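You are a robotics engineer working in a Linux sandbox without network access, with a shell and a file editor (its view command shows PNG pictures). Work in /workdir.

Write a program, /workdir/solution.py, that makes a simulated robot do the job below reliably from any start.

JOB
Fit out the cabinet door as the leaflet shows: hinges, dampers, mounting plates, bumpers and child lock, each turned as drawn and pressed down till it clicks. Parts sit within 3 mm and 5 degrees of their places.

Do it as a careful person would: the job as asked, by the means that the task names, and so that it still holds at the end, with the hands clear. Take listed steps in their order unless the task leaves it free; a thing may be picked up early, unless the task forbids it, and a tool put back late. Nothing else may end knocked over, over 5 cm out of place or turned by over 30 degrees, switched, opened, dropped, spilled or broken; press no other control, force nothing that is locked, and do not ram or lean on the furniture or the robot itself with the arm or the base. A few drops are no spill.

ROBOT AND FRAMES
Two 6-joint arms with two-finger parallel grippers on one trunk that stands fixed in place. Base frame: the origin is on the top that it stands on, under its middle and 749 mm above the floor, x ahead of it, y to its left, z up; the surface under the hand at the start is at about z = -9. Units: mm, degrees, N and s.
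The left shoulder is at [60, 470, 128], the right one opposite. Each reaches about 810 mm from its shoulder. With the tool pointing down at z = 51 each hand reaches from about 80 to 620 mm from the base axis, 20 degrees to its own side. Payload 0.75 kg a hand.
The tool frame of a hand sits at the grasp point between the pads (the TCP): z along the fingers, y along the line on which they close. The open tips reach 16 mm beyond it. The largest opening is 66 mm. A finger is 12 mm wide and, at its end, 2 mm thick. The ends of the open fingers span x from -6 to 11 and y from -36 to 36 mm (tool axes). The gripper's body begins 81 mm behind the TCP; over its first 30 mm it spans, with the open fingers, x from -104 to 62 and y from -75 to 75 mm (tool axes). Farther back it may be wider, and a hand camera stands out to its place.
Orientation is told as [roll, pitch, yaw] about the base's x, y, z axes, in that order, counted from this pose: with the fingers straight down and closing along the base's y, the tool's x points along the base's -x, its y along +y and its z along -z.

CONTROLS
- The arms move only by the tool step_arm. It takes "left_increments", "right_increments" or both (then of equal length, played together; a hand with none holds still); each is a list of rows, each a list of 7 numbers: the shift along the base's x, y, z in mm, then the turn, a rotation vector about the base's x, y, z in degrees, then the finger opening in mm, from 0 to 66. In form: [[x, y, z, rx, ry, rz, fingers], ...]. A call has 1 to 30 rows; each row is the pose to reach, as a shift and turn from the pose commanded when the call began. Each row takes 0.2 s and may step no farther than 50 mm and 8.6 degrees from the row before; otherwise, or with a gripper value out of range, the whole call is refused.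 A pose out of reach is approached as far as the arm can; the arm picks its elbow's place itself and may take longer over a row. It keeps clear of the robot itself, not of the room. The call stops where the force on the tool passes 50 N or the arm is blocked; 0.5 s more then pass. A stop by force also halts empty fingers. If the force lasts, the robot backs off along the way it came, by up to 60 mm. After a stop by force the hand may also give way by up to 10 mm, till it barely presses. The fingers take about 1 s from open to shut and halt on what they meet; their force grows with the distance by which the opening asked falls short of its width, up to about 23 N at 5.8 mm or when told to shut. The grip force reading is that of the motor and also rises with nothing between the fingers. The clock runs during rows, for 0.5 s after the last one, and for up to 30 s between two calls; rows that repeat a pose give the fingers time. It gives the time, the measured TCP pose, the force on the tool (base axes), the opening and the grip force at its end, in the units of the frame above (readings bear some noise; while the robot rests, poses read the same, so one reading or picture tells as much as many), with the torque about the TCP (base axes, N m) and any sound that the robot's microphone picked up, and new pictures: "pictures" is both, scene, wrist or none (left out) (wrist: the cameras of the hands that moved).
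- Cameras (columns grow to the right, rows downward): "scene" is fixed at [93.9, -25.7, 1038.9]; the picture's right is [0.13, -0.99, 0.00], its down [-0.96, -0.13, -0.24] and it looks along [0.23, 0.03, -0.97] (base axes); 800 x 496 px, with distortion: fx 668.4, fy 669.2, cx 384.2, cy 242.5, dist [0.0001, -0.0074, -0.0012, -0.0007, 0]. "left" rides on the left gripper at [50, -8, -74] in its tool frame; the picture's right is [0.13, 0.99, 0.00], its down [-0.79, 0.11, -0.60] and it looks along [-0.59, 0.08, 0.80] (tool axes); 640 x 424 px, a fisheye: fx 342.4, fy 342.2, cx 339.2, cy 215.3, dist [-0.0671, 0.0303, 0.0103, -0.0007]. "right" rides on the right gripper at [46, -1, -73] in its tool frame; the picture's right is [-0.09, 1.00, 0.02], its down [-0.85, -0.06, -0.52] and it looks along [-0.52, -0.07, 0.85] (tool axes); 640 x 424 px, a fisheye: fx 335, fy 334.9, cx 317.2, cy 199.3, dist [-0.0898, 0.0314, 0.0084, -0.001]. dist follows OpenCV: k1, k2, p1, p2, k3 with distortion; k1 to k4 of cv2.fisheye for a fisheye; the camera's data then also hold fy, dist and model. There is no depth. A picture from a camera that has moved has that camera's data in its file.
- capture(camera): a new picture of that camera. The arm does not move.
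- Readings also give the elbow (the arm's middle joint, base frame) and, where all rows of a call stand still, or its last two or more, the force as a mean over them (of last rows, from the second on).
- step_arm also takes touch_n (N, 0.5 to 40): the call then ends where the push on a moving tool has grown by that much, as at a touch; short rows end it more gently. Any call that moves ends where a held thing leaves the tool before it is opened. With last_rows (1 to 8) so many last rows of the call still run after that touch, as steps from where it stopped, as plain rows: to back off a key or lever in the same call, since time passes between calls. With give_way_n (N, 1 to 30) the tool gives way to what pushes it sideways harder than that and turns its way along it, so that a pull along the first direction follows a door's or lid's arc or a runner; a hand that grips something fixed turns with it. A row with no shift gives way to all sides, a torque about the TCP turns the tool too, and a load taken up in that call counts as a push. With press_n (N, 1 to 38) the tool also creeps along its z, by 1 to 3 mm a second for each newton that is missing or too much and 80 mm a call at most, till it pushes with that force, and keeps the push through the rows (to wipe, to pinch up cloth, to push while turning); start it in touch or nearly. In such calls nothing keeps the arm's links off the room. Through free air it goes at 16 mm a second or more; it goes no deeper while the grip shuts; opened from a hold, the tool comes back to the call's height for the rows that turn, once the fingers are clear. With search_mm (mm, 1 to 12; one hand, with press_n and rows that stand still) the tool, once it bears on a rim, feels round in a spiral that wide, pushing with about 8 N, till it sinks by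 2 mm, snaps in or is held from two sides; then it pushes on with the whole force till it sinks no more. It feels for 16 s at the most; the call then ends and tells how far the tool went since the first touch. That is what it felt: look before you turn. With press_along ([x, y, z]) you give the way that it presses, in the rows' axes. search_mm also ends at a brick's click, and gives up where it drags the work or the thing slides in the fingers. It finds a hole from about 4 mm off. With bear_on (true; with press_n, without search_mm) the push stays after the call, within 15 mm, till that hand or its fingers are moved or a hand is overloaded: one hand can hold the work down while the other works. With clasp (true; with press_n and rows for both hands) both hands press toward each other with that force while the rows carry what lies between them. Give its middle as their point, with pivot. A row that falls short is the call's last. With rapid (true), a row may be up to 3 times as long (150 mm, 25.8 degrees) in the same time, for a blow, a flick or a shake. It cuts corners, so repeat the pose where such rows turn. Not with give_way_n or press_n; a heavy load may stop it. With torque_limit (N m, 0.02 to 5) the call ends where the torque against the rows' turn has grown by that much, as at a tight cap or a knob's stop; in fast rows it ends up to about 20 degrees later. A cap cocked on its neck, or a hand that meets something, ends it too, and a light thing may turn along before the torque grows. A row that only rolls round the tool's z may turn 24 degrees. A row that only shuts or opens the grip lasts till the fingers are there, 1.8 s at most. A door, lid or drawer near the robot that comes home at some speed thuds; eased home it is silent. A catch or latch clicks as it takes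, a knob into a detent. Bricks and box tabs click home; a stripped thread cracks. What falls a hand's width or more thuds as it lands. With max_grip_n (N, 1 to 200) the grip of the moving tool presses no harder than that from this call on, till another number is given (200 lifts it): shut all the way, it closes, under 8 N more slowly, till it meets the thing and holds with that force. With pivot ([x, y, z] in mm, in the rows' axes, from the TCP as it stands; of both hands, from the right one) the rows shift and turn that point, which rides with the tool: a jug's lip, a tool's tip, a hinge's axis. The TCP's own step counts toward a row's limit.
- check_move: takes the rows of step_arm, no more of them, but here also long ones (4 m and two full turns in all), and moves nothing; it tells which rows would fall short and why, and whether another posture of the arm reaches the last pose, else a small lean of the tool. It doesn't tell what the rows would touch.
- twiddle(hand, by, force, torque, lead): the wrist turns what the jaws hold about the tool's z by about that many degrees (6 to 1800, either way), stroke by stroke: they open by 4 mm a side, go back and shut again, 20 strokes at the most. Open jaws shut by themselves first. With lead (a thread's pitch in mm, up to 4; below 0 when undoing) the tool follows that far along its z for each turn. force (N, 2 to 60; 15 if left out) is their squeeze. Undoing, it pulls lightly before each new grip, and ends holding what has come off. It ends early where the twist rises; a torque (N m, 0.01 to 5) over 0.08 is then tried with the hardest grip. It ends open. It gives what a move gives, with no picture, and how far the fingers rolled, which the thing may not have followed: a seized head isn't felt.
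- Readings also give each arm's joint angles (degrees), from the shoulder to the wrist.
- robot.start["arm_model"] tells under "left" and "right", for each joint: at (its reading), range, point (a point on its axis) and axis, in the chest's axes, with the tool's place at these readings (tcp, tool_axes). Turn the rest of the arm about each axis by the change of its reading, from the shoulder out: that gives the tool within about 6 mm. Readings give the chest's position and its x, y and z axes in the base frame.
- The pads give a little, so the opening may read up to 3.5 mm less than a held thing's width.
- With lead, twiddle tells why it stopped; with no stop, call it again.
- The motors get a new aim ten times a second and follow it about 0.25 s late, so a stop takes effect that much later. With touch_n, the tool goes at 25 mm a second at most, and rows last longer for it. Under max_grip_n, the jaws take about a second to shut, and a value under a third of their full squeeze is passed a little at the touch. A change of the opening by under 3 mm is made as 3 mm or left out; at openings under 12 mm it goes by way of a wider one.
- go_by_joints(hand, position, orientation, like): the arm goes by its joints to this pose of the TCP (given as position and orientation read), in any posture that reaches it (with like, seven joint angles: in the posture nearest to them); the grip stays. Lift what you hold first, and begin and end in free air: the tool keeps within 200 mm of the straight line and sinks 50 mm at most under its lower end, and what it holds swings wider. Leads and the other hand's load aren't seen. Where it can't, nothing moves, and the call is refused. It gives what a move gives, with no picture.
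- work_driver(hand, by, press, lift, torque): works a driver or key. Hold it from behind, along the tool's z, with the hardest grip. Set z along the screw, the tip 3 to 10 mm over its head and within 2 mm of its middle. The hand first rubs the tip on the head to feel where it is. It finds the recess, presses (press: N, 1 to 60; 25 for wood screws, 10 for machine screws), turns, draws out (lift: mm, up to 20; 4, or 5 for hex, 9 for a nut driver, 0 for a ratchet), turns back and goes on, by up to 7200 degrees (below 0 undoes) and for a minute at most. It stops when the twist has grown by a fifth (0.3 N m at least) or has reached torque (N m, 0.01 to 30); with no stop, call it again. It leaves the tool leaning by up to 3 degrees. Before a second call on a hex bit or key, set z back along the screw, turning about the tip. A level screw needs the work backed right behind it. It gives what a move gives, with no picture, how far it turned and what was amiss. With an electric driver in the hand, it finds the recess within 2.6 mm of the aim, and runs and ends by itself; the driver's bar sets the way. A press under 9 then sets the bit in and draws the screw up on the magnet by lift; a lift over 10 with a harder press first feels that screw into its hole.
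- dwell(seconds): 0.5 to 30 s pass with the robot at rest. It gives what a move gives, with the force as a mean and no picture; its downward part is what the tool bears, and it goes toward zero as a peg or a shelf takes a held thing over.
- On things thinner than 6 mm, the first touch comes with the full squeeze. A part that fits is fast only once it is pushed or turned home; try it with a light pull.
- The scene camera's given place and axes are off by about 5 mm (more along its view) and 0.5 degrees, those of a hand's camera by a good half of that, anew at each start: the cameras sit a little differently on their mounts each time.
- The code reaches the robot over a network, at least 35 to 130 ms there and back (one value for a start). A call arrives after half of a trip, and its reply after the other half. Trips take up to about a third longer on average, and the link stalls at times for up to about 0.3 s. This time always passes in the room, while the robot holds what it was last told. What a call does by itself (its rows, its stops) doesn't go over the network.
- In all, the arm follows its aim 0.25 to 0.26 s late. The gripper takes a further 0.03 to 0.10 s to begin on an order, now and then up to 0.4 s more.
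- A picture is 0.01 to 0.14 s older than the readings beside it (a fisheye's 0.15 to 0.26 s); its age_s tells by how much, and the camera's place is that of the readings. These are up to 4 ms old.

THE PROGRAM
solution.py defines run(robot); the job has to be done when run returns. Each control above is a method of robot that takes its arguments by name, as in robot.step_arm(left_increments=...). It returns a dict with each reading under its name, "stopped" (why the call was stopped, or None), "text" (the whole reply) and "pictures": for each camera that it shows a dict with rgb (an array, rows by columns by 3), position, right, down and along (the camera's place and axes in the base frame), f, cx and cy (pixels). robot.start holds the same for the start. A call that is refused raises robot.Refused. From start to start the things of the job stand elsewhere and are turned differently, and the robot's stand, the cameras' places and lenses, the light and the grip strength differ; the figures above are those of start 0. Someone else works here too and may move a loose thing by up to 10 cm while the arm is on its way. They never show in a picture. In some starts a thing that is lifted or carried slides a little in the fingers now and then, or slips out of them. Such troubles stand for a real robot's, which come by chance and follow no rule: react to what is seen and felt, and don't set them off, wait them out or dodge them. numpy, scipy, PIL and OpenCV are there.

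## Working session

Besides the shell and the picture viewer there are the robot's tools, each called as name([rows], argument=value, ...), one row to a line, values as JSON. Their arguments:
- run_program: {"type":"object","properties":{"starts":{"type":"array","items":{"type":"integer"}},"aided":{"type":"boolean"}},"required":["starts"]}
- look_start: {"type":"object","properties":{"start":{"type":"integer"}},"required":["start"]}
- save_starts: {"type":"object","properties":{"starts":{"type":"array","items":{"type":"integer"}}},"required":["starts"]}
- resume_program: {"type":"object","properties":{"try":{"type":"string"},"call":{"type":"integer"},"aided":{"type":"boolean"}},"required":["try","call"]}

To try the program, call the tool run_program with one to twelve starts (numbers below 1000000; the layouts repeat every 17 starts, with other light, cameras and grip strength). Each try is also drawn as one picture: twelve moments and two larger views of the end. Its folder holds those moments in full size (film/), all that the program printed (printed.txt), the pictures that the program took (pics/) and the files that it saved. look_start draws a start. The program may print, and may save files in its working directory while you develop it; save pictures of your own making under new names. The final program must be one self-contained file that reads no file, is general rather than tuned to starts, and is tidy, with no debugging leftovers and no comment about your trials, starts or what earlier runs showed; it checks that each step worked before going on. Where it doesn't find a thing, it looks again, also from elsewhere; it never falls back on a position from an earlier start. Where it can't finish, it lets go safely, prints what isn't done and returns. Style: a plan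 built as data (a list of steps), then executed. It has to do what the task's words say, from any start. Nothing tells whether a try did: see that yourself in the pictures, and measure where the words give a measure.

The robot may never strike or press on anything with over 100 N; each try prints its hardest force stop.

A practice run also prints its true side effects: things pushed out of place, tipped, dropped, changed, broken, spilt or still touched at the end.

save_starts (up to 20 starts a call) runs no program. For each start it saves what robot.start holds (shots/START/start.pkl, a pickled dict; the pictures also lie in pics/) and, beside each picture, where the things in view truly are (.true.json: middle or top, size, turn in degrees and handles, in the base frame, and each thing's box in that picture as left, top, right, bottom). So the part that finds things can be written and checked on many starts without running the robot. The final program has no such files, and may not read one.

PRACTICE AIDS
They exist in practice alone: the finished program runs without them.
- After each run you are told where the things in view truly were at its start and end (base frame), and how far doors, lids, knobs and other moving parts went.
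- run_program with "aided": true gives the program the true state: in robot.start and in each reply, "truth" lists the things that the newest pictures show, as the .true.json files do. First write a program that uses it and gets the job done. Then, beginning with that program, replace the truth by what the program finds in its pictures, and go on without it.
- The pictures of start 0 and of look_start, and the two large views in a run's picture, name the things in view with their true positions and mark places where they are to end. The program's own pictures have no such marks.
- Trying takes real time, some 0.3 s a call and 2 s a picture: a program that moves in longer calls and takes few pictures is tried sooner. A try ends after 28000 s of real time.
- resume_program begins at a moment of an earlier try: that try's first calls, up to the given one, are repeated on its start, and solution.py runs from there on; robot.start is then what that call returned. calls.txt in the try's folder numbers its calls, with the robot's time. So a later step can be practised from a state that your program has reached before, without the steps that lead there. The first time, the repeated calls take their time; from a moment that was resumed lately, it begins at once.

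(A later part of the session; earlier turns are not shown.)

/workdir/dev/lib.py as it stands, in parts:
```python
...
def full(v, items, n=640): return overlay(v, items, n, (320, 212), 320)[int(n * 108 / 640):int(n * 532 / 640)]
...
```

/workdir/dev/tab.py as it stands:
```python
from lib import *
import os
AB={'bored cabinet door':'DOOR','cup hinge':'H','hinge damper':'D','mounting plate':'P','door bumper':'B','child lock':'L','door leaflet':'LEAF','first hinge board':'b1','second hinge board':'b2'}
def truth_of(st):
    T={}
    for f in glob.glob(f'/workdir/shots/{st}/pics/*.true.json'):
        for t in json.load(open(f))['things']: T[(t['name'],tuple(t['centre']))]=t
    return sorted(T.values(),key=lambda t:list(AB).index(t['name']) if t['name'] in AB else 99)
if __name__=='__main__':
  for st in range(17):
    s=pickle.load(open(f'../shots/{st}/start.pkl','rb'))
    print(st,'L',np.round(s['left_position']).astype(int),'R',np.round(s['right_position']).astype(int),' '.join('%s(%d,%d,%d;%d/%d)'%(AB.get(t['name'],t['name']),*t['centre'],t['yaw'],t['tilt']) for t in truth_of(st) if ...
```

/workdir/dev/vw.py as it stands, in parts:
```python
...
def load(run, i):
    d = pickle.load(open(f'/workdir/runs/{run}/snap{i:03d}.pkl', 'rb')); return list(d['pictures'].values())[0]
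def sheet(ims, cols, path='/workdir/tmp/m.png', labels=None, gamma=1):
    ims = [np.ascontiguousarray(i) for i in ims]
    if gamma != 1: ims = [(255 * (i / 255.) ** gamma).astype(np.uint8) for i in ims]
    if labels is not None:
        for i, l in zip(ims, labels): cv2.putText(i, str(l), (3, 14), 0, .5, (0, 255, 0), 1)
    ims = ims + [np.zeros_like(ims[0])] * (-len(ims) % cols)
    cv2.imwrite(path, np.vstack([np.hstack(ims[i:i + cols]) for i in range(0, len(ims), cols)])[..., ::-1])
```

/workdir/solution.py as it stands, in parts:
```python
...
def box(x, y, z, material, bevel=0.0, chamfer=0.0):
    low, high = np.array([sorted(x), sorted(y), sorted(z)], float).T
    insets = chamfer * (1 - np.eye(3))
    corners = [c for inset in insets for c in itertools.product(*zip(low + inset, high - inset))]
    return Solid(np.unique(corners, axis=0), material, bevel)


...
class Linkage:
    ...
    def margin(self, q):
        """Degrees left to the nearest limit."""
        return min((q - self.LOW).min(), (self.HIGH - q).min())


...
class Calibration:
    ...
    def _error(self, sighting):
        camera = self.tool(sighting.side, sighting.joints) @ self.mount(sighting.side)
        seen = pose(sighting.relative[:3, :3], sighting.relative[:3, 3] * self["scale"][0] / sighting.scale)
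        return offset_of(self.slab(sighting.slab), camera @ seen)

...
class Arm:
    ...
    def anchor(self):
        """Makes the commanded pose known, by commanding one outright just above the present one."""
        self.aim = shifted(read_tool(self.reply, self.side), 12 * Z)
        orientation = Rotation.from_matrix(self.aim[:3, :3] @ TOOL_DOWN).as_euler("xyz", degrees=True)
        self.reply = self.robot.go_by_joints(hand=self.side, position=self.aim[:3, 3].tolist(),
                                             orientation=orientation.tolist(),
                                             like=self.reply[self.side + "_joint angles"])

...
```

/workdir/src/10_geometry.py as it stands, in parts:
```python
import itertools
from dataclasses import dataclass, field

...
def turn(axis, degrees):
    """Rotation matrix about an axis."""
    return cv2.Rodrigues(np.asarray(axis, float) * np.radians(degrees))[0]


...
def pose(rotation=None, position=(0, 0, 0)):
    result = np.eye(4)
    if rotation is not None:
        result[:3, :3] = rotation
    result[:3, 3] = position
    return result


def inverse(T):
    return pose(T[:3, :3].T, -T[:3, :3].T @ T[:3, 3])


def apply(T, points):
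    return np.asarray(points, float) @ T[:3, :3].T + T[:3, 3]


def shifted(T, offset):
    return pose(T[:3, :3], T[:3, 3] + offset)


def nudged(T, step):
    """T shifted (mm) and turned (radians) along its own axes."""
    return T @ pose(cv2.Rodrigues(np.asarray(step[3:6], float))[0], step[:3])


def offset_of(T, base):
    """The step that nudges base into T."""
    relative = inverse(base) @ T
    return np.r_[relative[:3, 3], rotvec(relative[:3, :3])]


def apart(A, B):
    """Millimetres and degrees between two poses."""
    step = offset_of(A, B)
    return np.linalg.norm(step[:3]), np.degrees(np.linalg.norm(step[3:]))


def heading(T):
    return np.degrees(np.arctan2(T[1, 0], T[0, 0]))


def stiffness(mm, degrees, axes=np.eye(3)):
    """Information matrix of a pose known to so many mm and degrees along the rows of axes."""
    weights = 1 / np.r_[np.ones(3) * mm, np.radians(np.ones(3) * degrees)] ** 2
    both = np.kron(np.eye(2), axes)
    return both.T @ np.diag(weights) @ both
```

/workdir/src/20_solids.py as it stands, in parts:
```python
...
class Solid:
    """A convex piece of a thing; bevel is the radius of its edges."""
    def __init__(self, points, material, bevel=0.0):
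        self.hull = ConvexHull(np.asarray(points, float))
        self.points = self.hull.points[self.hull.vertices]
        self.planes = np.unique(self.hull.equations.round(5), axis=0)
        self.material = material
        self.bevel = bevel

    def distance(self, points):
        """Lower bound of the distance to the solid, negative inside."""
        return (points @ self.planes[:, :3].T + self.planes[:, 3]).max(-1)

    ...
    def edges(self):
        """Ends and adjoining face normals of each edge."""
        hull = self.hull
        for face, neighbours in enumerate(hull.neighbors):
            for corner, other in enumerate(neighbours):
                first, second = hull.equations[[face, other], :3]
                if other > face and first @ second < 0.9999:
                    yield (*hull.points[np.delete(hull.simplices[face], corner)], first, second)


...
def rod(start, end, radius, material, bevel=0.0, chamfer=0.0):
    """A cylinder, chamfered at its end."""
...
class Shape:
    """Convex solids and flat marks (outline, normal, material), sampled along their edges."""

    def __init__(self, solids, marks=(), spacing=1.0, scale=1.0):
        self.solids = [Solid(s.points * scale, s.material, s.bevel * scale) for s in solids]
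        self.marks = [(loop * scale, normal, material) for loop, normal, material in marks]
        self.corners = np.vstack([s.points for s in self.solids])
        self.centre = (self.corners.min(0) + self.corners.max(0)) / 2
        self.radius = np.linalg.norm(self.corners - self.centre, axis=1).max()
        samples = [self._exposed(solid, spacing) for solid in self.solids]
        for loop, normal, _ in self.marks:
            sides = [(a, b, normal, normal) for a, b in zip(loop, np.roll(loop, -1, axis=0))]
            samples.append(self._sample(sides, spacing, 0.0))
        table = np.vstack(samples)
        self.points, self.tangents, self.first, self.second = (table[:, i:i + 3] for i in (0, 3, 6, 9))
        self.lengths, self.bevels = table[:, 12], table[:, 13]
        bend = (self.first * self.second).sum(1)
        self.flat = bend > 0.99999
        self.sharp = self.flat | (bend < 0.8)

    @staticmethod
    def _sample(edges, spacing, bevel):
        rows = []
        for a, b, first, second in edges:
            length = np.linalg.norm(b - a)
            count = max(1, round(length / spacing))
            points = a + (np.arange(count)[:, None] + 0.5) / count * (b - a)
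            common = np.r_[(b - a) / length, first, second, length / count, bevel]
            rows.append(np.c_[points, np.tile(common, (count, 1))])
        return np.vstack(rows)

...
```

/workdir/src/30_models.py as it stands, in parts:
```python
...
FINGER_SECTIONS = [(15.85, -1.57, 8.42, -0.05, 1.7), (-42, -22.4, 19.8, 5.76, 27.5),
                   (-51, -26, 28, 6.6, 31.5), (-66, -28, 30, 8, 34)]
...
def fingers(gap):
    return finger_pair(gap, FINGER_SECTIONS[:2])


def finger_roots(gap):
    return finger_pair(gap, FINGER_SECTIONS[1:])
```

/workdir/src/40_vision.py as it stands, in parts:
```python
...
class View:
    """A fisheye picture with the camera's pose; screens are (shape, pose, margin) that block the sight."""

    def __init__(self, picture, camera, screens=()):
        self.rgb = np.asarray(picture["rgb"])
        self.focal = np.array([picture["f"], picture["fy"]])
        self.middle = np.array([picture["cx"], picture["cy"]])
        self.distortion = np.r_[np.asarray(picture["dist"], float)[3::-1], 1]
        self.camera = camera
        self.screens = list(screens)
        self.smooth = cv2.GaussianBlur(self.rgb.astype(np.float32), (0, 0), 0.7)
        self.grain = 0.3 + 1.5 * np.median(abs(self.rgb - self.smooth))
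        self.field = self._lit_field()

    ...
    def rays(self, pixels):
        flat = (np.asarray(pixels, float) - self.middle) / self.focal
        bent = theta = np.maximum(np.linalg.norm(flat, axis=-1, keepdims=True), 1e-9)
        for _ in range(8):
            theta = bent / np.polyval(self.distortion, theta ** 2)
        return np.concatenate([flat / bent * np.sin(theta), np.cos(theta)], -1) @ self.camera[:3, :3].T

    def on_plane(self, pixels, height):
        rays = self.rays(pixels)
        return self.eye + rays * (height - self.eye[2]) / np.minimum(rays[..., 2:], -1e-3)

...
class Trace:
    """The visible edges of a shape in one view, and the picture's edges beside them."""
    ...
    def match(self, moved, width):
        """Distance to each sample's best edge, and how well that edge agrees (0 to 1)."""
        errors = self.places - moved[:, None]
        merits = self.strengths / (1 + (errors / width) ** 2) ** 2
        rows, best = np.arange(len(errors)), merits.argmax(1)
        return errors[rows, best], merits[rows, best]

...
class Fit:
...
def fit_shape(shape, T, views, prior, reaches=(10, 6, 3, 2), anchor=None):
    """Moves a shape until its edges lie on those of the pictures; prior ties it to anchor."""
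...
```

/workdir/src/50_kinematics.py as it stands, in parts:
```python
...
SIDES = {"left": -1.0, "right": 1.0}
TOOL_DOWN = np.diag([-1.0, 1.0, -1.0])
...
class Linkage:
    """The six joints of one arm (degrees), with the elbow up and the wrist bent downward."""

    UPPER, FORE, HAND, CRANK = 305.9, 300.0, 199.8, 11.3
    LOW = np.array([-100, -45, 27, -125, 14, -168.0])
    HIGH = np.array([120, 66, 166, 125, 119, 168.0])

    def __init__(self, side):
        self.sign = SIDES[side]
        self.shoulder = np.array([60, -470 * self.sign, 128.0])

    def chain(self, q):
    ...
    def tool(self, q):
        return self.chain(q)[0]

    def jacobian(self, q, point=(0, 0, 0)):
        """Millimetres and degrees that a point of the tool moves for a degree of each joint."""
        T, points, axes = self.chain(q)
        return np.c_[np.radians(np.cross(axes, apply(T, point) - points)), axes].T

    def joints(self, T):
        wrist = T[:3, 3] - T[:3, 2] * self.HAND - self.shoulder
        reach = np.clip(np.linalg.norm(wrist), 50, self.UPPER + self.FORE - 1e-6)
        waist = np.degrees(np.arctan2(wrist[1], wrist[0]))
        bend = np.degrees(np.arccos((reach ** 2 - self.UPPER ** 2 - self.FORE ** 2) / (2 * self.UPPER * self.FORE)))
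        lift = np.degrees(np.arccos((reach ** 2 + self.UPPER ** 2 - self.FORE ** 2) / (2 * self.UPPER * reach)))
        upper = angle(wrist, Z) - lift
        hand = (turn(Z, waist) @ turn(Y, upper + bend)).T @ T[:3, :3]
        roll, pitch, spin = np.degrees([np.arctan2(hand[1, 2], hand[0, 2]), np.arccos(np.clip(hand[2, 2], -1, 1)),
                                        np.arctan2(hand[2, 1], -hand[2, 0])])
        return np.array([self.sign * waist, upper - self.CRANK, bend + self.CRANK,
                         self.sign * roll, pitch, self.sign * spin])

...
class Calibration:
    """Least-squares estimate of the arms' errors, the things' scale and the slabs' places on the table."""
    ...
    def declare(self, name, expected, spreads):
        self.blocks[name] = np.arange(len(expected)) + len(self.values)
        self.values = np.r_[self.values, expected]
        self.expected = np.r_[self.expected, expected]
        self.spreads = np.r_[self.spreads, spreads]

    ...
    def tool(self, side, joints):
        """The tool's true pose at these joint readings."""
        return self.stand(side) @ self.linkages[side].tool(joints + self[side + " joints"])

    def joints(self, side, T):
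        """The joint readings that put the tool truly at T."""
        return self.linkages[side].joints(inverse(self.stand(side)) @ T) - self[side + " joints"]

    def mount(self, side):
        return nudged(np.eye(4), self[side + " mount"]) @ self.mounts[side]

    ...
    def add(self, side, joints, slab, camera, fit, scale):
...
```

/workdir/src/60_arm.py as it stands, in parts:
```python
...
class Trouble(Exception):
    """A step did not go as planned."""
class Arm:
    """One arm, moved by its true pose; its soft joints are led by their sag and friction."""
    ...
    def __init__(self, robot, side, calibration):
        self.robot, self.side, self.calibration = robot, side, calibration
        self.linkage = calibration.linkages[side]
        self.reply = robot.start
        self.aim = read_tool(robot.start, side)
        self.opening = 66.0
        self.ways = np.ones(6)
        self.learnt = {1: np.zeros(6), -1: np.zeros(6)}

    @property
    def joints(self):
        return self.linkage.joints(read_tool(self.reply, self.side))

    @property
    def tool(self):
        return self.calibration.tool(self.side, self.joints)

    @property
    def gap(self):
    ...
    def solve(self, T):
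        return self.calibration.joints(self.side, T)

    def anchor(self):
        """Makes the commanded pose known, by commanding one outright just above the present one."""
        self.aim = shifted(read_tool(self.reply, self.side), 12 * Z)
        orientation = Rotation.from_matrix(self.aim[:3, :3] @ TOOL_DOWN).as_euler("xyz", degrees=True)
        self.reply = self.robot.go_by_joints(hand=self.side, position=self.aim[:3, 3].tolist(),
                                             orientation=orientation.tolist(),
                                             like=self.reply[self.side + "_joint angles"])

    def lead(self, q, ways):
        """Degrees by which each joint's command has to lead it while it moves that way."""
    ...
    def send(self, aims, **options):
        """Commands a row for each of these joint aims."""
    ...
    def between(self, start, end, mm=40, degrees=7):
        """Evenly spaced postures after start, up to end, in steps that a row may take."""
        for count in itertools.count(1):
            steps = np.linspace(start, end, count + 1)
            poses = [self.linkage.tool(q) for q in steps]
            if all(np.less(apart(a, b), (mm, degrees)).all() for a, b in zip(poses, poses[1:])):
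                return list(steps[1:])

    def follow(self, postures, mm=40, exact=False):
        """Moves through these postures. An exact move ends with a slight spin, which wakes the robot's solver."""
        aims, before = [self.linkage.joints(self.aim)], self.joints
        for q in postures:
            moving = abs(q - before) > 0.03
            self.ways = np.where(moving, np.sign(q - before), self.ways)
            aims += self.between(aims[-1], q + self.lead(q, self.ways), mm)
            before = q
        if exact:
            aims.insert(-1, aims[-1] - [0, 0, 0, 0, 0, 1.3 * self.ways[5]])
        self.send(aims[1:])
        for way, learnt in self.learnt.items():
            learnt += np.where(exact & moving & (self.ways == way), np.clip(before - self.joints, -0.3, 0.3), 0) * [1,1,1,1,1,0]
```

View /workdir/tmp/m.png

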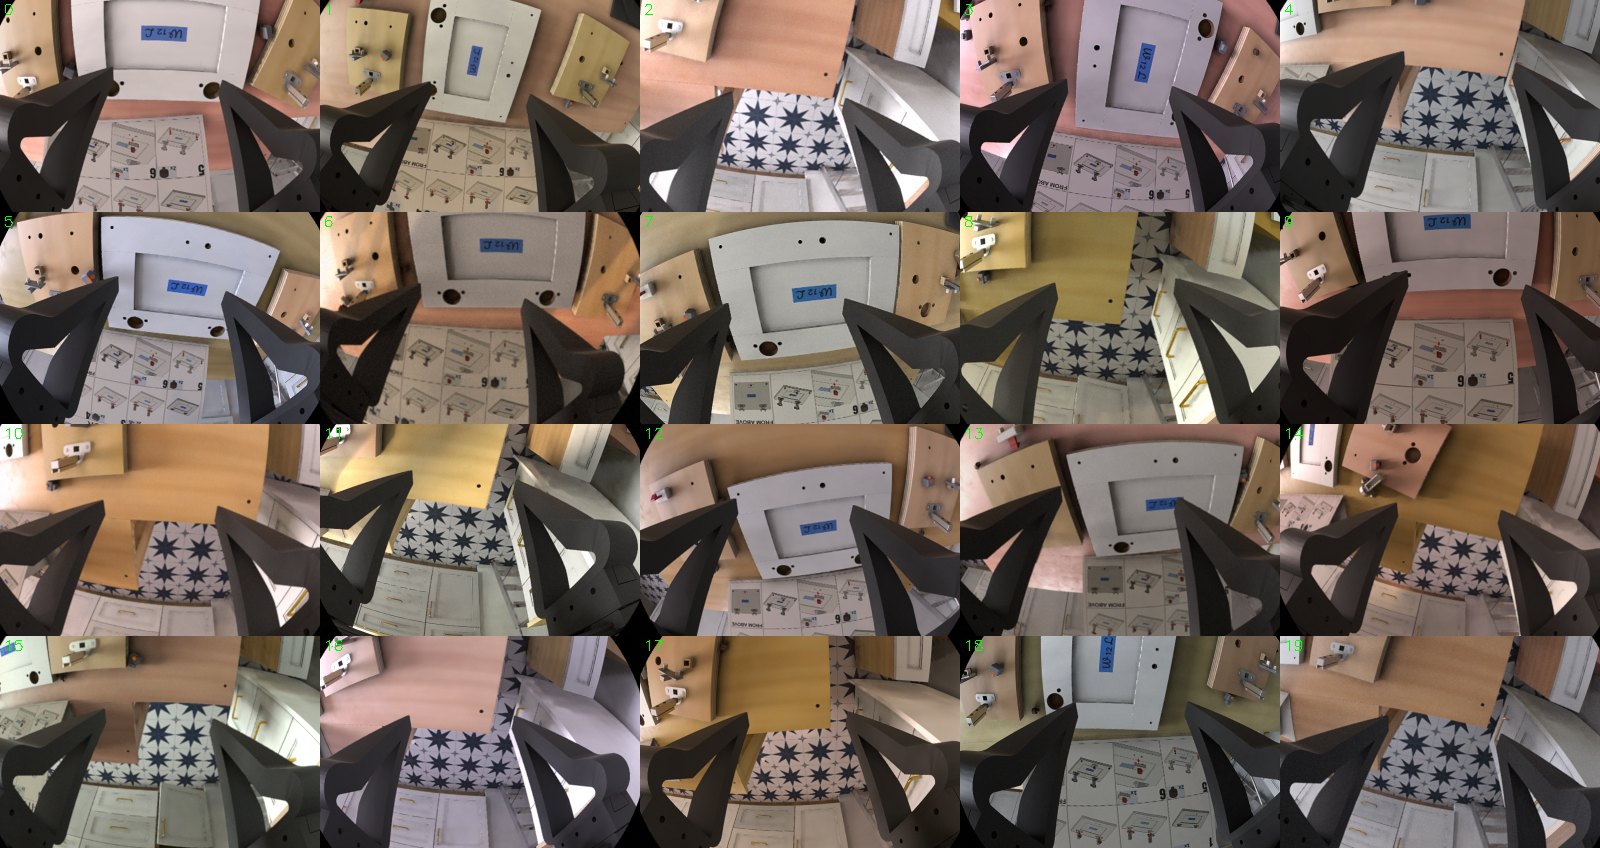

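```bash
cd /workdir && python3 - <<'EOF'
import re
s=open('src/60_arm.py').read()
i=s.index('    def follow(')
s=s[:i]+'''    def follow(self, postures, mm=40, learn=False, **options):
        """Moves through these postures; what it misses the last one by can improve the lead."""
        aims, before = [self.linkage.joints(self.aim)], self.joints
        for q in postures:
            moving = abs(q - before) > 0.03
            self.ways = np.where(moving, np.sign(q - before), self.ways)
            aims += self.between(aims[-1], q + self.lead(q, self.ways), mm)
            before = q
        self.send(aims[1:] + aims[-1:] * learn, **options)
        for way, learnt in self.learnt.items():
            learnt += (learn & moving & (self.ways == way)) * 0.4 * np.clip(before - self.joints, -0.4, 0.4)

    def slide(self, T, mm=12, **options):
        """Moves the tool along a straight line."""
        start, step = self.tool, offset_of(T, self.tool)
        count = 1 + int(np.linalg.norm(step[:3]) / mm)
        self.follow([self.solve(nudged(start, step * (i + 1) / count)) for i in range(count)], 25, **options)

    def grip(self, opening, **options):
        self.opening = float(np.clip(opening, 0, 66))
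        self.send([self.linkage.joints(self.aim)] * 3, **options)

    def strain(self, q, force, point):
        """Degrees by which the joints give way while the tool pushes with this force at a point of its own."""
        return np.degrees(force @ self.linkage.jacobian(q, point)[:3]) / self.GAINS


'''
s=s.replace('''        return self.calibration.joints(self.side, T)
''','''        return self.calibration.joints(self.side, T)

    def pose_at(self, q):
        return self.calibration.tool(self.side, q)

    def raised(self, q, height):
        """The posture with the tool that much higher, drawn in where the arm is too short for it."""
        T = shifted(self.linkage.tool(q), height * Z)
        return np.clip(self.linkage.joints(T, self.linkage.SPAN), self.linkage.LOW, self.linkage.HIGH)
''').replace('return self.calibration.tool(self.side, self.joints)','return self.pose_at(self.joints)').replace('''        self.ways = np.ones(6)
''','''        self.load = None
        self.ways = np.ones(6)
''')
open('src/60_arm.py','w').write(s)
s=open('src/50_kinematics.py').read()
s=s.replace('''    def joints(self, T):
        wrist''','''    def joints(self, T, longest=UPPER + FORE - 1e-6):
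        wrist''').replace('50, self.UPPER + self.FORE - 1e-6)','50, longest)').replace('''UPPER, FORE, HAND, CRANK = 305.9, 300.0, 199.8, 11.3''','''UPPER, FORE, HAND, SPAN, CRANK = 305.9, 300.0, 199.8, 600.2, 11.3''')
open('src/50_kinematics.py','w').write(s)
s=open('src/30_models.py').read().rstrip()+'''


def hand_cloud(gap):
    """Points all over the hand in the tool frame, each with the radius that it stands for."""
    rows = []
    for z in (15.85, 13, 10, 7, 4, 0, -4, -8, -13, -18, -24, -30, -36, -42, -51, -58, -66):
        x0, x1, y0, y1 = (np.interp(z, *np.array(FINGER_SECTIONS)[::-1, [0, i]].T) for i in range(1, 5))
        rows += [(x, 0.2 + side * (gap / 2 + y), z, max(0, -z / 20))
                 for side in (-1, 1) for x in np.linspace(x0, x1, 5) for y in (y0, y1)]
    blocks = [((-30, 24), (-70, 70), (-86, -106)), ((50, 62), (-14, 14), (-78, -100)),
              ((-102, -40), (-16, 16), (-99, -135)), ((-30, 30), (-30, 30), (-120, -230)),
              ((-24, 24), (gap / 2 + 10, gap / 2 + 34), (-74, -74)), ((-24, 24), (-gap / 2 - 10, -gap / 2 - 34), (-74, -74))]
    for block in blocks:
        axes = [np.linspace(a, b, 1 + int(np.ceil(abs(b - a) / 18))) for a, b in block]
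        rows += [(*p, 11) for p in itertools.product(*axes) if any(v in ends for v, ends in zip(p, block))]
    return np.array(rows)


MODELS = {"door": door_model, "board": board_model, "hinge": hinge_model, "damper": damper_model,
          "plate": plate_model, "bumper": bumper_model, "lock": lock_model}


'''
open('src/30_models.py','w').write(s)
EOF
cat > src/70_world.py <<'EOF'
# ---------------------------------------------------------------- the work place

@dataclass(eq=False)
class Thing:
    """Something on the table; the pose of an arm's load is in the tool frame."""
    kind: str
    shape: Shape
    pose: np.ndarray

    @property
    def centre(self):
        return apply(self.pose, self.shape.centre)

    def clearance(self, cloud, far=25):
        """Distance to the nearest of these balls, up to far."""
        local = apply(inverse(self.pose), cloud[:, :3])
        near = (abs(local - self.shape.centre) - self.shape.half).max(1) - cloud[:, 3] < far
        return (self.shape.distance(local[near]) - cloud[near, 3]).min(initial=far)


@functools.cache
def finger_screen(gap):
    return Shape(fingers(gap) + finger_roots(gap), spacing=30)


def placed(cloud, T):
    return np.c_[apply(T, cloud[:, :3]), cloud[:, 3]]


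class World:
    """What is known of the table, and the ways of looking at it and of moving over it."""

    CRUISE = 122.0

    def __init__(self, robot):
        self.robot = robot
        self.calibration = Calibration(robot.start)
        self.arms = [Arm(robot, side, self.calibration) for side in SIDES]
        self.slabs, self.parts = {}, []
        stands = [rod((10, 0, -20), (10, 0, 900), 60, "black")]
        stands += [rod((60, y, -20), (60, y, 170), 85, "black") for y in (-470, 470)]
        self.fixtures = [Thing("robot", Shape([solid], spacing=500), np.eye(4)) for solid in stands]
        self.scale, self.shapes = 0.0, {}
        self.refresh()

    @property
    def table(self):
        return self.calibration["table"][0]

    @property
    def door(self):
        return next((slab for slab in self.slabs.values() if slab.kind == "door"), None)

    @property
    def things(self):
        return [*self.slabs.values(), *self.parts, *self.fixtures]

    def refresh(self):
        """Takes over the calibration's newest scale and places."""
        if abs(self.calibration["scale"][0] - self.scale) > 4e-4:
            self.scale = self.calibration["scale"][0]
            self.shapes = {kind: nominal_shape(kind).scaled(self.scale) for kind in MODELS}
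        for name, slab in self.slabs.items():
            slab.shape, slab.pose = self.shapes[slab.kind], self.calibration.slab(name)

    def add_slab(self, kind, T):
        name = f"{kind} {len(self.calibration.blocks)}"
        self.calibration.declare(name, [T[0, 3], T[1, 3], heading(T)], [60, 60, 20])
        self.slabs[name] = Thing(kind, self.shapes[kind], T)
        return name

    def look(self, arm):
        arm.reply = self.robot.dwell(seconds=0.5)
        picture = self.robot.capture(camera=arm.side)["pictures"][arm.side]
        return self.posed(View(picture, arm.side, arm.joints, arm.gap))

    def posed(self, view):
        """The view, with its camera placed by the newest calibration."""
        view.tool = self.calibration.tool(view.side, view.joints)
        view.camera = view.tool @ self.calibration.mount(view.side)
        view.screens = [(finger_screen(round(view.gap)), view.tool, 1.0)]
        return view

    def sight(self, view, name, fit):
        """Feeds a slab's fit to the calibration."""
        self.calibration.add(view.side, view.joints, name, view.camera, fit, self.scale)
        self.refresh()
        self.posed(view)

    def clearance(self, cloud, ignore=()):
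        """Distance from a cloud of balls to the table and to all that stands on it."""
        gaps = [thing.clearance(cloud) for thing in self.things if thing not in ignore]
        return min((cloud[:, 2] - cloud[:, 3]).min() - self.table, *gaps)

    @staticmethod
    def cloud(arm):
        """The hand with its load, in the tool frame."""
        hand = hand_cloud(round(max(arm.gap, arm.opening)))
        return hand if arm.load is None else np.vstack([hand, placed(arm.load.shape.cloud, arm.load.pose)])

    def aloft(self, arm, q, height):
        """The posture, raised till all of the hand is that high over the table."""
        cloud = self.cloud(arm)
        for _ in range(4):
            lack = self.table + height - (apply(arm.pose_at(q), cloud[:, :3])[:, 2] - cloud[:, 3]).min()
            q = arm.raised(q, lack) if lack > 2 else q
        return q

    def route(self, arm, goal, height, by_home):
        start, end = self.aloft(arm, arm.joints, height), self.aloft(arm, goal, height)
        stops = [start, end]
        if by_home:
            stops[1:1] = [np.r_[q[0], -15, 105, 0, 90, q[5]] for q in stops]
        across = [self.aloft(arm, q, height) for a, b in itertools.pairwise(stops) for q in arm.between(a, b, 38, 6.5)]
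        climbs = []
        for low, high in ((arm.joints, start), (goal, end)):
            rise = arm.pose_at(high)[2, 3] - arm.pose_at(low)[2, 3]
            climbs.append([arm.raised(low, h) for h in np.arange(22, rise, 22)])
        return climbs[0] + [start] + across + climbs[1][::-1] + [goal]

    def travel(self, arm, goal):
        """Moves to a posture over the tops of the things."""
        cloud = self.cloud(arm)

        def room(postures):
            return min(self.clearance(placed(cloud, arm.pose_at(q))) for q in postures)

        needed = min(15, room([arm.joints, goal]) - 3)
        if apart(arm.tool, arm.pose_at(goal))[0] < 150 and room(arm.between(arm.joints, goal, 12, 5)) >= 22:
            return arm.follow([goal], 30)
        for height, by_home in ((self.CRUISE, False), (self.CRUISE + 60, False), (self.CRUISE, True)):
            postures = self.route(arm, goal, height, by_home)
            if room(postures) >= needed:
                return arm.follow(postures, 46)
        raise Trouble(f"the {arm.side} arm has no free way")

    def park(self, arm):
        self.travel(arm, np.array([-5.0, -15, 105, 0, 90, 0]))


EOF
python3 - <<'EOF'
s=open('/workdir/src/10_geometry.py').read()
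s=s.replace('import itertools\n','import copy\nimport functools\nimport itertools\n'); open('/workdir/src/10_geometry.py','w').write(s)
s=open('/workdir/src/20_solids.py').read()
s=s.replace('''    def __init__(self, solids, marks=(), spacing=1.0, scale=1.0):
        self.solids = [Solid(s.points * scale, s.material, s.bevel * scale) for s in solids]
        self.marks = [(loop * scale, normal, material) for loop, normal, material in marks]
        self.corners = np.vstack([s.points for s in self.solids])
        self.centre = (self.corners.min(0) + self.corners.max(0)) / 2
''','''    def __init__(self, solids, marks=(), spacing=1.0):
        self.solids, self.marks = solids, marks
        self.corners = np.vstack([s.points for s in self.solids])
        self.centre = (self.corners.min(0) + self.corners.max(0)) / 2
        self.half = self.corners.max(0) - self.centre
''').replace('''        self.sharp = self.flat | (bend < 0.8)
''','''        self.sharp = self.flat | (bend < 0.8)
        sparse = self.points[np.unique((self.points / 3).round(), axis=0, return_index=True)[1]]
        self.cloud = np.c_[sparse, np.zeros(len(sparse))]

    def scaled(self, scale):
        other = copy.copy(self)
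        for name in ("corners", "centre", "half", "radius", "points", "lengths", "bevels", "cloud"):
            setattr(other, name, getattr(self, name) * scale)
        other.solids = [solid.scaled(scale) for solid in self.solids]
        other.marks = [(loop * scale, normal, material) for loop, normal, material in self.marks]
        return other
''').replace('''    def distance(self, points):
        """Lower''','''    def scaled(self, scale):
        other = copy.copy(self)
        other.points, other.planes = self.points * scale, self.planes * (1, 1, 1, scale)
        return other

    def distance(self, points):
        """Lower''').replace('''        self.hull = ConvexHull(np.asarray(points, float))
        self.points = self.hull.points[self.hull.vertices]
        self.planes = np.unique(self.hull.equations.round(5), axis=0)
''','''        hull = ConvexHull(np.asarray(points, float))
        self.points = hull.points[hull.vertices]
        self.planes = np.unique(hull.equations.round(5), axis=0)
''').replace("        hull = self.hull\n","        hull = ConvexHull(self.points)\n")
open('/workdir/src/20_solids.py','w').write(s)
s=open('/workdir/src/30_models.py').read().rstrip()+'''


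@functools.cache
def nominal_shape(kind):
    return Shape(*MODELS[kind](), spacing={"door": 3.0, "board": 3.0, "hinge": 1.5, "plate": 1.5, "lock": 1.5}.get(kind, 1.0))


'''
s=s.replace('def hand_cloud','@functools.cache\ndef hand_cloud')
open('/workdir/src/30_models.py','w').write(s)
s=open('/workdir/src/40_vision.py').read()
s=s.replace('''    def __init__(self, picture, camera, screens=()):
''','''    def __init__(self, picture, side, joints, gap):
        self.side, self.joints, self.gap = side, joints, gap
        self.tool, self.camera, self.screens = np.eye(4), np.eye(4), []
''').replace('''        self.camera = camera
        self.screens = list(screens)
''','').replace('''    @property
    def eye(self):''','''    def varied(self, **changes):
        other = copy.copy(self)
        vars(other).update(changes)
        return other

    @property
    def eye(self):''')
s=s.rstrip()+'''


def swung(shape, T, view, span=40):
    """The pose, swung about the camera by up to span pixels to where its edges agree best."""
    trace = Trace(shape, T, view, 1.4 * span)
    if not len(trace.points):
        return T
    shifts = np.array(list(itertools.product(range(-span, span + 1, 3), repeat=2)))
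    best = max(shifts, key=lambda shift: trace.weights @ trace.match(trace.normals @ shift, 4.0)[1])
    middle = trace.pixels.mean(0)
    rotation = cv2.Rodrigues(np.cross(view.rays(middle), view.rays(middle + best)))[0]
    return pose(rotation, view.eye - rotation @ view.eye) @ T


'''
open('/workdir/src/40_vision.py','w').write(s)
EOF
cat > src/72_calibrate.py <<'EOF'
# ---------------------------------------------------------------- finding the door and calibrating on it

def fit_mount(calibration, views):
    """Corrects a hand camera's place on its bracket by where it sees the open fingers."""
    side, shape = views[0].side, Shape(fingers(views[0].gap))
    shape.lengths[shape.points[:, 2] < -38] = 0
    views = [view.varied(camera=calibration.mounts[side], screens=[]) for view in views]
    fits = [fit_shape(shape, pose(None, (x, y, 0)), views, stiffness(4, 0.4), (20, 12, 6, 3, 2), np.eye(4))
            for x in (-4, 0, 4) for y in (-4, 0, 4)]
    calibration.mounts[side] = inverse(max(fits, key=lambda fit: fit.score).pose) @ calibration.mounts[side]


def door_guesses(world, view):
    """Poses that the door may have, by each blue patch of its label's size."""
    red, _, blue = np.log(view.smooth + 8).transpose(2, 0, 1)
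    blueness = cv2.GaussianBlur(blue - red, (0, 0), 1.5)
    mask = cv2.morphologyEx(blueness, cv2.MORPH_TOPHAT, np.ones((71, 71))) > 0.3
    mask = cv2.morphologyEx((mask & (blueness > 0.1)).astype(np.uint8), cv2.MORPH_CLOSE, np.ones((5, 5)))
    for outline in cv2.findContours(mask, cv2.RETR_EXTERNAL, cv2.CHAIN_APPROX_NONE)[0]:
        points = view.on_plane(outline[:, 0], world.table + 16)[:, :2].astype(np.float32)
        centre, size, yaw = cv2.minAreaRect(points)
        if 52 < max(size) < 92 and 16 < min(size) < 36 and cv2.contourArea(points) > 0.65 * size[0] * size[1]:
            for flip in (0, 180):
                yield pose(turn(Z, yaw + flip + 90 * (size[1] > size[0])), (*centre, world.table)) @ pose(None, 2 * Y)


def spot_door(world, view):
    """The door's fit in one picture, from its label alone."""
    fits = [Fit(np.eye(4))]
    for T in door_guesses(world, view):
        for depth in (-0.08, 0, 0.08):
            guess = shifted(T, depth * (T[:3, 3] - view.eye))
            fits.append(fit_shape(world.shapes["door"], guess, [view], stiffness(25, 5), (24, 16, 10, 6, 3, 2), T))
    return max(fits, key=lambda fit: fit.support)


def viewpoint(world, arm, target, distance, yaw, lean=0.0, roll=0.0, row=18.0):
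    """The tool's pose to look at a target; yaw counts from the arm's own direction, row from the fingers'."""
    outward = target - arm.linkage.shoulder
    rotation = turn(Z, np.degrees(np.arctan2(outward[1], outward[0]))) @ turn(Y, -lean) @ turn(X, roll) @ turn(Z, yaw) @ TOOL_DOWN
    aim = world.calibration.mount(arm.side)[:3, 3] + distance * turn(Y, -row)[:, 2]
    return pose(rotation, target - rotation @ aim)


EOF
cat > dev/t2.py <<'EOF'
from tab import *
class R: pass
for st in (0,1,3,5,6,7,9,12,13,18,20,24,34,35):
    r=R(); r.start=pickle.load(open(f'../shots/{st}/start.pkl','rb')); t=time.time(); w=World(r); a=w.arms[0]
    v=View(r.start['pictures']['left'],'left',a.joints,a.gap); fit_mount(w.calibration,[v]); w.posed(v)
    G=list(door_guesses(w,v)); t1=time.time(); f=spot_door(w,v); tr=truth_of(st)[0]
    g=fit_shape(w.shapes['door'],f.pose@pose(turn(Z,180)),[v],stiffness(25,5),(3,2))
    print(st,len(G),'%.2f %.0f flip %.0f'%(f.score,f.support,g.support),f.pose[:3,3],round(heading(f.pose)),tr['centre'],tr['yaw'],'%.1f %.1f'%(t1-t,time.time()-t1))
print(len(hand_cloud(66)))
EOF
cd dev; python3 t2.py
```

```text
0 2 0.84 232 flip 178 [352.67  42.71   2.51] -86 [350.0, 55.0, 2.0] -88.0 0.3 0.2
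1 2 0.86 247 flip 192 [339.01  20.84 -23.96] 174 [333.0, 44.0, 3.0] 173.0 0.2 0.2
3 2 0.91 280 flip 218 [318.1   48.66  -2.09] -5 [313.0, 44.0, 4.0] -3.0 0.2 0.2
5 2 0.85 295 flip 225 [362.75  45.65   6.42] -91 [379.0, 40.0, 3.0] -90.0 0.2 0.2
6 2 0.80 249 flip 185 [343.15  92.92  -3.62] -81 [350.0, 85.0, 4.0] -82.0 0.2 0.2
7 2 0.91 343 flip 279 [344.4   62.77   8.35] -85 [345.0, 53.0, 2.0] -85.0 0.2 0.2
9 2 0.84 206 flip 157 [331.55  24.78  -7.01] -84 [334.0, 38.0, 2.0] -83.0 0.2 0.2
12 2 0.83 269 flip 211 [407.44  64.77   0.54] -77 [403.0, 64.0, 5.0] -82.0 0.2 0.2
13 2 0.87 290 flip 248 [382.11  74.98   0.74] -79 [399.0, 99.0, 9.0] -80.0 0.2 0.2
18 2 0.86 195 flip 154 [335.68  23.86 -21.42] 174 [333.0, 44.0, 3.0] 173.0 0.2 0.2
20 2 0.78 88 flip 70 [296.43  52.9  -16.86] -5 [313.0, 44.0, 4.0] -3.0 0.2 0.2
24 2 0.77 203 flip 143 [347.22  67.66   6.41] -85 [345.0, 52.0, 2.0] -85.0 0.2 0.2
34 0 0.00 0 flip 0 [0. 0. 0.] 0 [350.0, 55.0, 2.0] -88.0 0.2 0.0
35 0 0.00 0 flip 0 [0. 0. 0.] 0 [333.0, 44.0, 3.0] 173.0 0.2 0.0
664
```

```bash
cd /workdir && cat >> src/72_calibrate.py <<'EOF'
def resight(world, view, least=60):
    """Improves the calibration with each slab that shows well in a view; returns those slabs."""
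    seen = []
    for name, slab in world.slabs.items():
        if Trace(slab.shape, slab.pose, view, 2).weights.sum() > least:
            fit = fit_shape(slab.shape, slab.pose, [view], stiffness(6, 1.5), (12, 8, 5, 3, 2))
            if fit.score > 0.5:
                world.sight(view, name, fit)
                seen.append(slab)
    return seen


def calibrate(world, arm):
    """Finds the door and learns the arm's errors by looking at it from many postures."""
    stances = [(300, 0, 10, 0), (250, 80, 0, 0), (270, 100, 30, 20), (230, 20, 25, 30),
               (340, -20, 35, 0), (230, -30, 20, -30), (270, -110, 30, -15), (250, -75, 0, 0)]
    views = []

    def look(target, stance):
        q = arm.solve(viewpoint(world, arm, np.array(target), *stance))
        world.travel(arm, world.aloft(arm, arm.raised(q, 0), world.CRUISE + 15))
        views.append(world.look(arm))
        return views[-1]

    places = [(320, 20, 0), (220, 0, 0), (420, 0, 0), (320, -200 * SIDES[arm.side], 0)]
    for target in [world.door.centre] + places if world.door else places:
        view = look(target, stances[0])
        fit_mount(world.calibration, views)
        fit = spot_door(world, world.posed(view))
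        if fit.score > 0.6 and fit.support > 80:
            break
    else:
        raise Trouble("the door is not to be seen")
    name = world.name_of(world.door) if world.door else world.add_slab("door", fit.pose)
    for stance in stances[1:]:
        look(fit.pose[:3, 3], stance)
    fit_mount(world.calibration, views)
    for view in map(world.posed, views):
        door = world.door
        guess = swung(door.shape, door.pose, view)
        fits = [spot_door(world, view), fit_shape(door.shape, guess, [view], stiffness(10, 3), (12, 8, 5, 3, 2))]
        fit = max((fit for fit in fits if apart(fit.pose, door.pose)[1] < 20), key=lambda fit: fit.support, default=None)
        if fit and fit.score > 0.55:
            world.sight(view, name, fit)
    return views


def overflight(world, arm):
    """Pictures from above of all of the table that the arm reaches."""
    rings = [(520, (70, 48, 26)), (425, (8, 32, 56, 80)), (320, (82, 54, 26, -2)), (215, (-4, 38, 80))]
    views = []
    for radius, bearings in rings:
        for bearing in bearings:
            facing = turn(Z, bearing * SIDES[arm.side])
            place = np.r_[(arm.linkage.shoulder + radius * facing[:, 0])[:2], world.table + 200]
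            T = pose(facing @ turn(Y, 6) @ TOOL_DOWN, place)
            if world.clearance(placed(world.cloud(arm), T)) >= 25:
                world.travel(arm, arm.raised(arm.solve(T), 0))
                views.append(world.look(arm))
    return views


EOF
python3 - <<'EOF'
s=open('/workdir/src/70_world.py').read()
s=s.replace('''    def look(self, arm):''','''    def name_of(self, slab):
        return next(name for name in self.slabs if self.slabs[name] is slab)

    def look(self, arm):''')
open('/workdir/src/70_world.py','w').write(s)
EOF
mkdir -p exp && cat > exp/common.py <<'EOF'
import pickle, time
np.set_printoptions(precision=2, suppress=True, linewidth=170)
KIND = {'bored cabinet door': 'door', 'cup hinge': 'hinge', 'hinge damper': 'damper', 'mounting plate': 'plate', 'door bumper': 'bumper',
        'child lock': 'lock', 'door leaflet': 'leaflet', 'first hinge board': 'board', 'second hinge board': 'board'}
class Spy:
    """wraps robot: gathers truth"""
    def __init__(s, robot):
        s.r = robot; s.start = robot.start; s.Refused = robot.Refused; s.truth = []; s.note(robot.start); s.n = 0
    def note(s, r):
        for t in r.get('truth', []):
            s.truth = [u for u in s.truth if u['name'] != t['name'] or np.linalg.norm(np.subtract(u['centre'], t['centre'])) > 30] + [t]
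        s.last = r
    def __getattr__(s, k):
        def f(**kw):
            r = getattr(s.r, k)(**kw); s.note(r); s.n += 1; return r
        return f
def pack(v):
    return dict(png=cv2.imencode('.png', v.rgb)[1], f=v.focal[0], fy=v.focal[1], cx=v.middle[0], cy=v.middle[1], dist=v.distortion[3::-1], side=v.side, joints=v.joints, gap=v.gap)
def unpack(d):
    return View({**d, 'rgb': cv2.imdecode(d['png'], 1)}, d['side'], d['joints'], d['gap'])
def truth_thing(t):
    k = KIND.get(t['name'], t['name']); sz = np.array(t['size']) / 2
    if k == 'leaflet':
        S = Solid([(x, y, z) for x in (-sz[0], sz[0]) for y, z in ((-sz[1] - 5, -sz[2]), (sz[1], -sz[2]), (sz[1], sz[2]), (sz[1] - 10, sz[2]))], 'white')
    else:
        if t['tilt'] > 5: sz = np.array([sz.max(), sz.max(), (t['foot_top_z'][1] - t['foot_top_z'][0]) / 2])
        S = box(*[(-a, a) for a in sz], 'white')
    return Thing(k, Shape([S], spacing=50), pose(turn(Z, t['yaw']), t['centre']))
EOF
cat > exp/collect.py <<'EOF'
def run(robot):
    robot = Spy(robot); w = World(robot); D = dict(cal={}, over={}, close=[])
    for a in w.arms: a.anchor()
    for a in w.arms[::-1]: w.park(a)
    base = list(w.fixtures)
    for a in w.arms:
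        D['cal'][a.side] = [pack(v) for v in calibrate(w, a)]
        w.fixtures = base + [truth_thing(t) for t in robot.truth if 'leaflet' in t['name']]
        V = overflight(w, a); D['over'][a.side] = [pack(v) for v in V]
        for v in V: resight(w, w.posed(v))
        w.fixtures = base + [truth_thing(t) for t in robot.truth if 'bored' not in t['name']]
        for t in list(robot.truth):
            k = KIND.get(t['name'])
            if k in ('door', 'board', 'leaflet', None) or (t['centre'][1] > 40) != (a.side == 'left'): continue
            vs = []
            for yaw in (-120, -40, 40, 120):
                for dist, lean in itertools.product(range(165 if k in ('bumper', 'damper') else 195, 260, 10), (0, 10, -10)):
                    T = viewpoint(w, a, np.array(t['centre']), dist, yaw, lean, 0, 27); q = a.solve(T)
                    if a.linkage.margin(q) > 1 and w.clearance(placed(w.cloud(a), T)) >= 25:
                        try: w.travel(a, q); vs.append(pack(w.look(a)))
                        except Trouble as e: print(e)
                        break
            D['close'].append((t, vs))
        w.park(a)
    c = w.calibration; E = np.array([c._error(x) @ x.information @ c._error(x) for x in c.sightings])
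    print(len(E), np.percentile(E, [50, 90, 100]), c['scale'], c['table'], c[w.name_of(w.door)], [len(v) for t, v in D['close']])
    D['truth'] = robot.truth; D['start'] = {**robot.start, 'pictures': {k: {**p, 'rgb': None} for k, p in robot.start['pictures'].items()}}
    pickle.dump(D, open('data.pkl', 'wb'))
EOF
cat > build.sh <<'EOF'
#!/bin/bash
# build.sh [experiment]
cd /workdir
if [ -n "$1" ]; then cat src/*.py exp/common.py exp/$1.py > solution.py; else cat src/*.py > solution.py; fi
python3 -c "import ast;ast.parse(open('/workdir/solution.py').read())" && python3 -c "exec(open('/workdir/solution.py').read())"
EOF
chmod +x build.sh; ./build.sh collect; df -h /workdir | tail -1; du -sh runs
```

```text
/dev/vda        252G  2.6G   79G   4% /
932M	runs
```

run_program(starts=[7], aided=true)

```text
start 7: the program ran to its end; ended at 401 s after 247 calls; force stops 0; side effects: none; picture: runs/012_start7/film.png
truly, at the start (base frame, mm): bored cabinet door middle [345.0, 53.0, 2.0], turned -85.0 degrees; cup hinge middle [248.0, 417.0, 15.0], turned -32.0 degrees; cup hinge middle [449.0, -217.0, 45.0], turned -83.0 degrees; hinge damper middle [395.0, 178.0, 22.0], turned 88.0 degrees; hinge damper middle [366.0, -174.0, 22.0], turned 174.0 degrees; mounting plate middle [306.0, 354.0, 44.0], turned -85.0 degrees; mounting plate middle [383.0, -245.0, 44.0], turned 106.0 degrees; door bumper middle [439.0, -114.0, -1.0], turned -71.0 degrees; child lock middle [304.0, -279.0, 32.0], turned -83.0 degrees; second hinge board middle [378.0, -226.0, 10.0], turned -83.0 degrees; door leaflet middle [616.0, 60.0, 115.0], turned -86.0 degrees; first hinge board middle [307.0, 312.0, 10.0], turned -85.0 degrees
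truly, at the end (base frame, mm): bored cabinet door middle [345.0, 53.0, 2.0], turned -85.0 degrees; cup hinge middle [248.0, 417.0, 15.0], turned -32.0 degrees; cup hinge middle [449.0, -217.0, 45.0], turned -83.0 degrees; hinge damper middle [395.0, 178.0, 22.0], turned 88.0 degrees; hinge damper middle [366.0, -174.0, 22.0], turned 174.0 degrees; mounting plate middle [306.0, 354.0, 44.0], turned -85.0 degrees; mounting plate middle [383.0, -245.0, 44.0], turned 106.0 degrees; door bumper middle [440.0, 272.0, -2.0], turned -165.0 degrees; door bumper middle [439.0, -114.0, -1.0], turned -71.0 degrees; child lock middle [304.0, -279.0, 32.0], turned -83.0 degrees; first hinge board middle [307.0, 312.0, 10.0], turned -85.0 degrees; second hinge board middle [378.0, -226.0, 10.0], turned -83.0 degrees
36 [  2.85  22.77 659.26] [1.07] [-9.98] [347.05  49.94 -85.33] [4, 4, 4, 4, 4, 4, 4, 4, 4]
```

```bash
cd /workdir/dev && cat > off.py <<'EOF'
from lib import *
exec(open('/workdir/exp/common.py').read())
np.set_printoptions(precision=2, suppress=True, linewidth=170)
class Fake: pass
def replay_world(D):
    r=Fake(); r.start=D['start']; w=World(r); w.travel=lambda *a,**k:None
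    return w
def replay_cal(D):
    w=replay_world(D); V={}
    for a in w.arms:
        it=iter(D['cal'][a.side]); w.look=lambda arm:w.posed(unpack(next(it)))
        V[a.side]=calibrate(w,a)
    return w,V
def report(w,D):
    c=w.calibration; E=np.array([c._error(x)@x.information@c._error(x) for x in c.sightings]); t=[t for t in D['truth'] if 'bored' in t['name']][0]
    print(E.round().astype(int),'scale %.4f/%.4f'%(c['scale'][0],sum(t['size'][:2])/530),'table',c['table'],t['foot_top_z'][0],c[w.name_of(w.door)]-(t['centre'][:2]+[t['yaw']]))
EOF
cat > t3.py <<'EOF'
from off import *
D=pickle.load(open('../runs/012_start7/data.pkl','rb'))
t=time.time(); w,V=replay_cal(D); print(time.time()-t); report(w,D); c=w.calibration
for h in SIDES: print(c[h+' joints'],c[h+' stand'],c[h+' mount'])
sheet([full(w.posed(v),[(w.door.shape,w.door.pose)],400) for h in SIDES for v in V[h]],4)
for h in SIDES:
    for d in D['over'][h]: resight(w,w.posed(unpack(d)))
report(w,D)
EOF
python3 t3.py
```

```text
9.513092279434204
[2 1 2 2 2 2 3 1 1 9 4 5 2 4 1 1] scale 1.0658/1.0660 table [-10.08] -10.0 [ 1.98 -3.03 -0.36]
[-0.22 -0.26  0.03  1.73 -1.51 -0.36] [ 0.06 -0.39  0.35 -0.    0.01] [ 0.03 -0.08 -0.03  0.    0.    0.  ]
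[ 0.4   0.16 -0.24 -2.65  0.82 -1.79] [-0.06  0.42 -0.26 -0.    0.  ] [ 0.03 -0.01 -0.03  0.    0.   -0.  ]
[  1   1   3   3   1   2   3   0   2   6   7   8   3   6   1   1   1   2  13  26   3   3  32 232 660  14   8   3   2   6   3   1   5   3   4   2] scale 1.0654/1.0660 table [-9.98] -10.0 [ 2.05 -3.06 -0.33]
```

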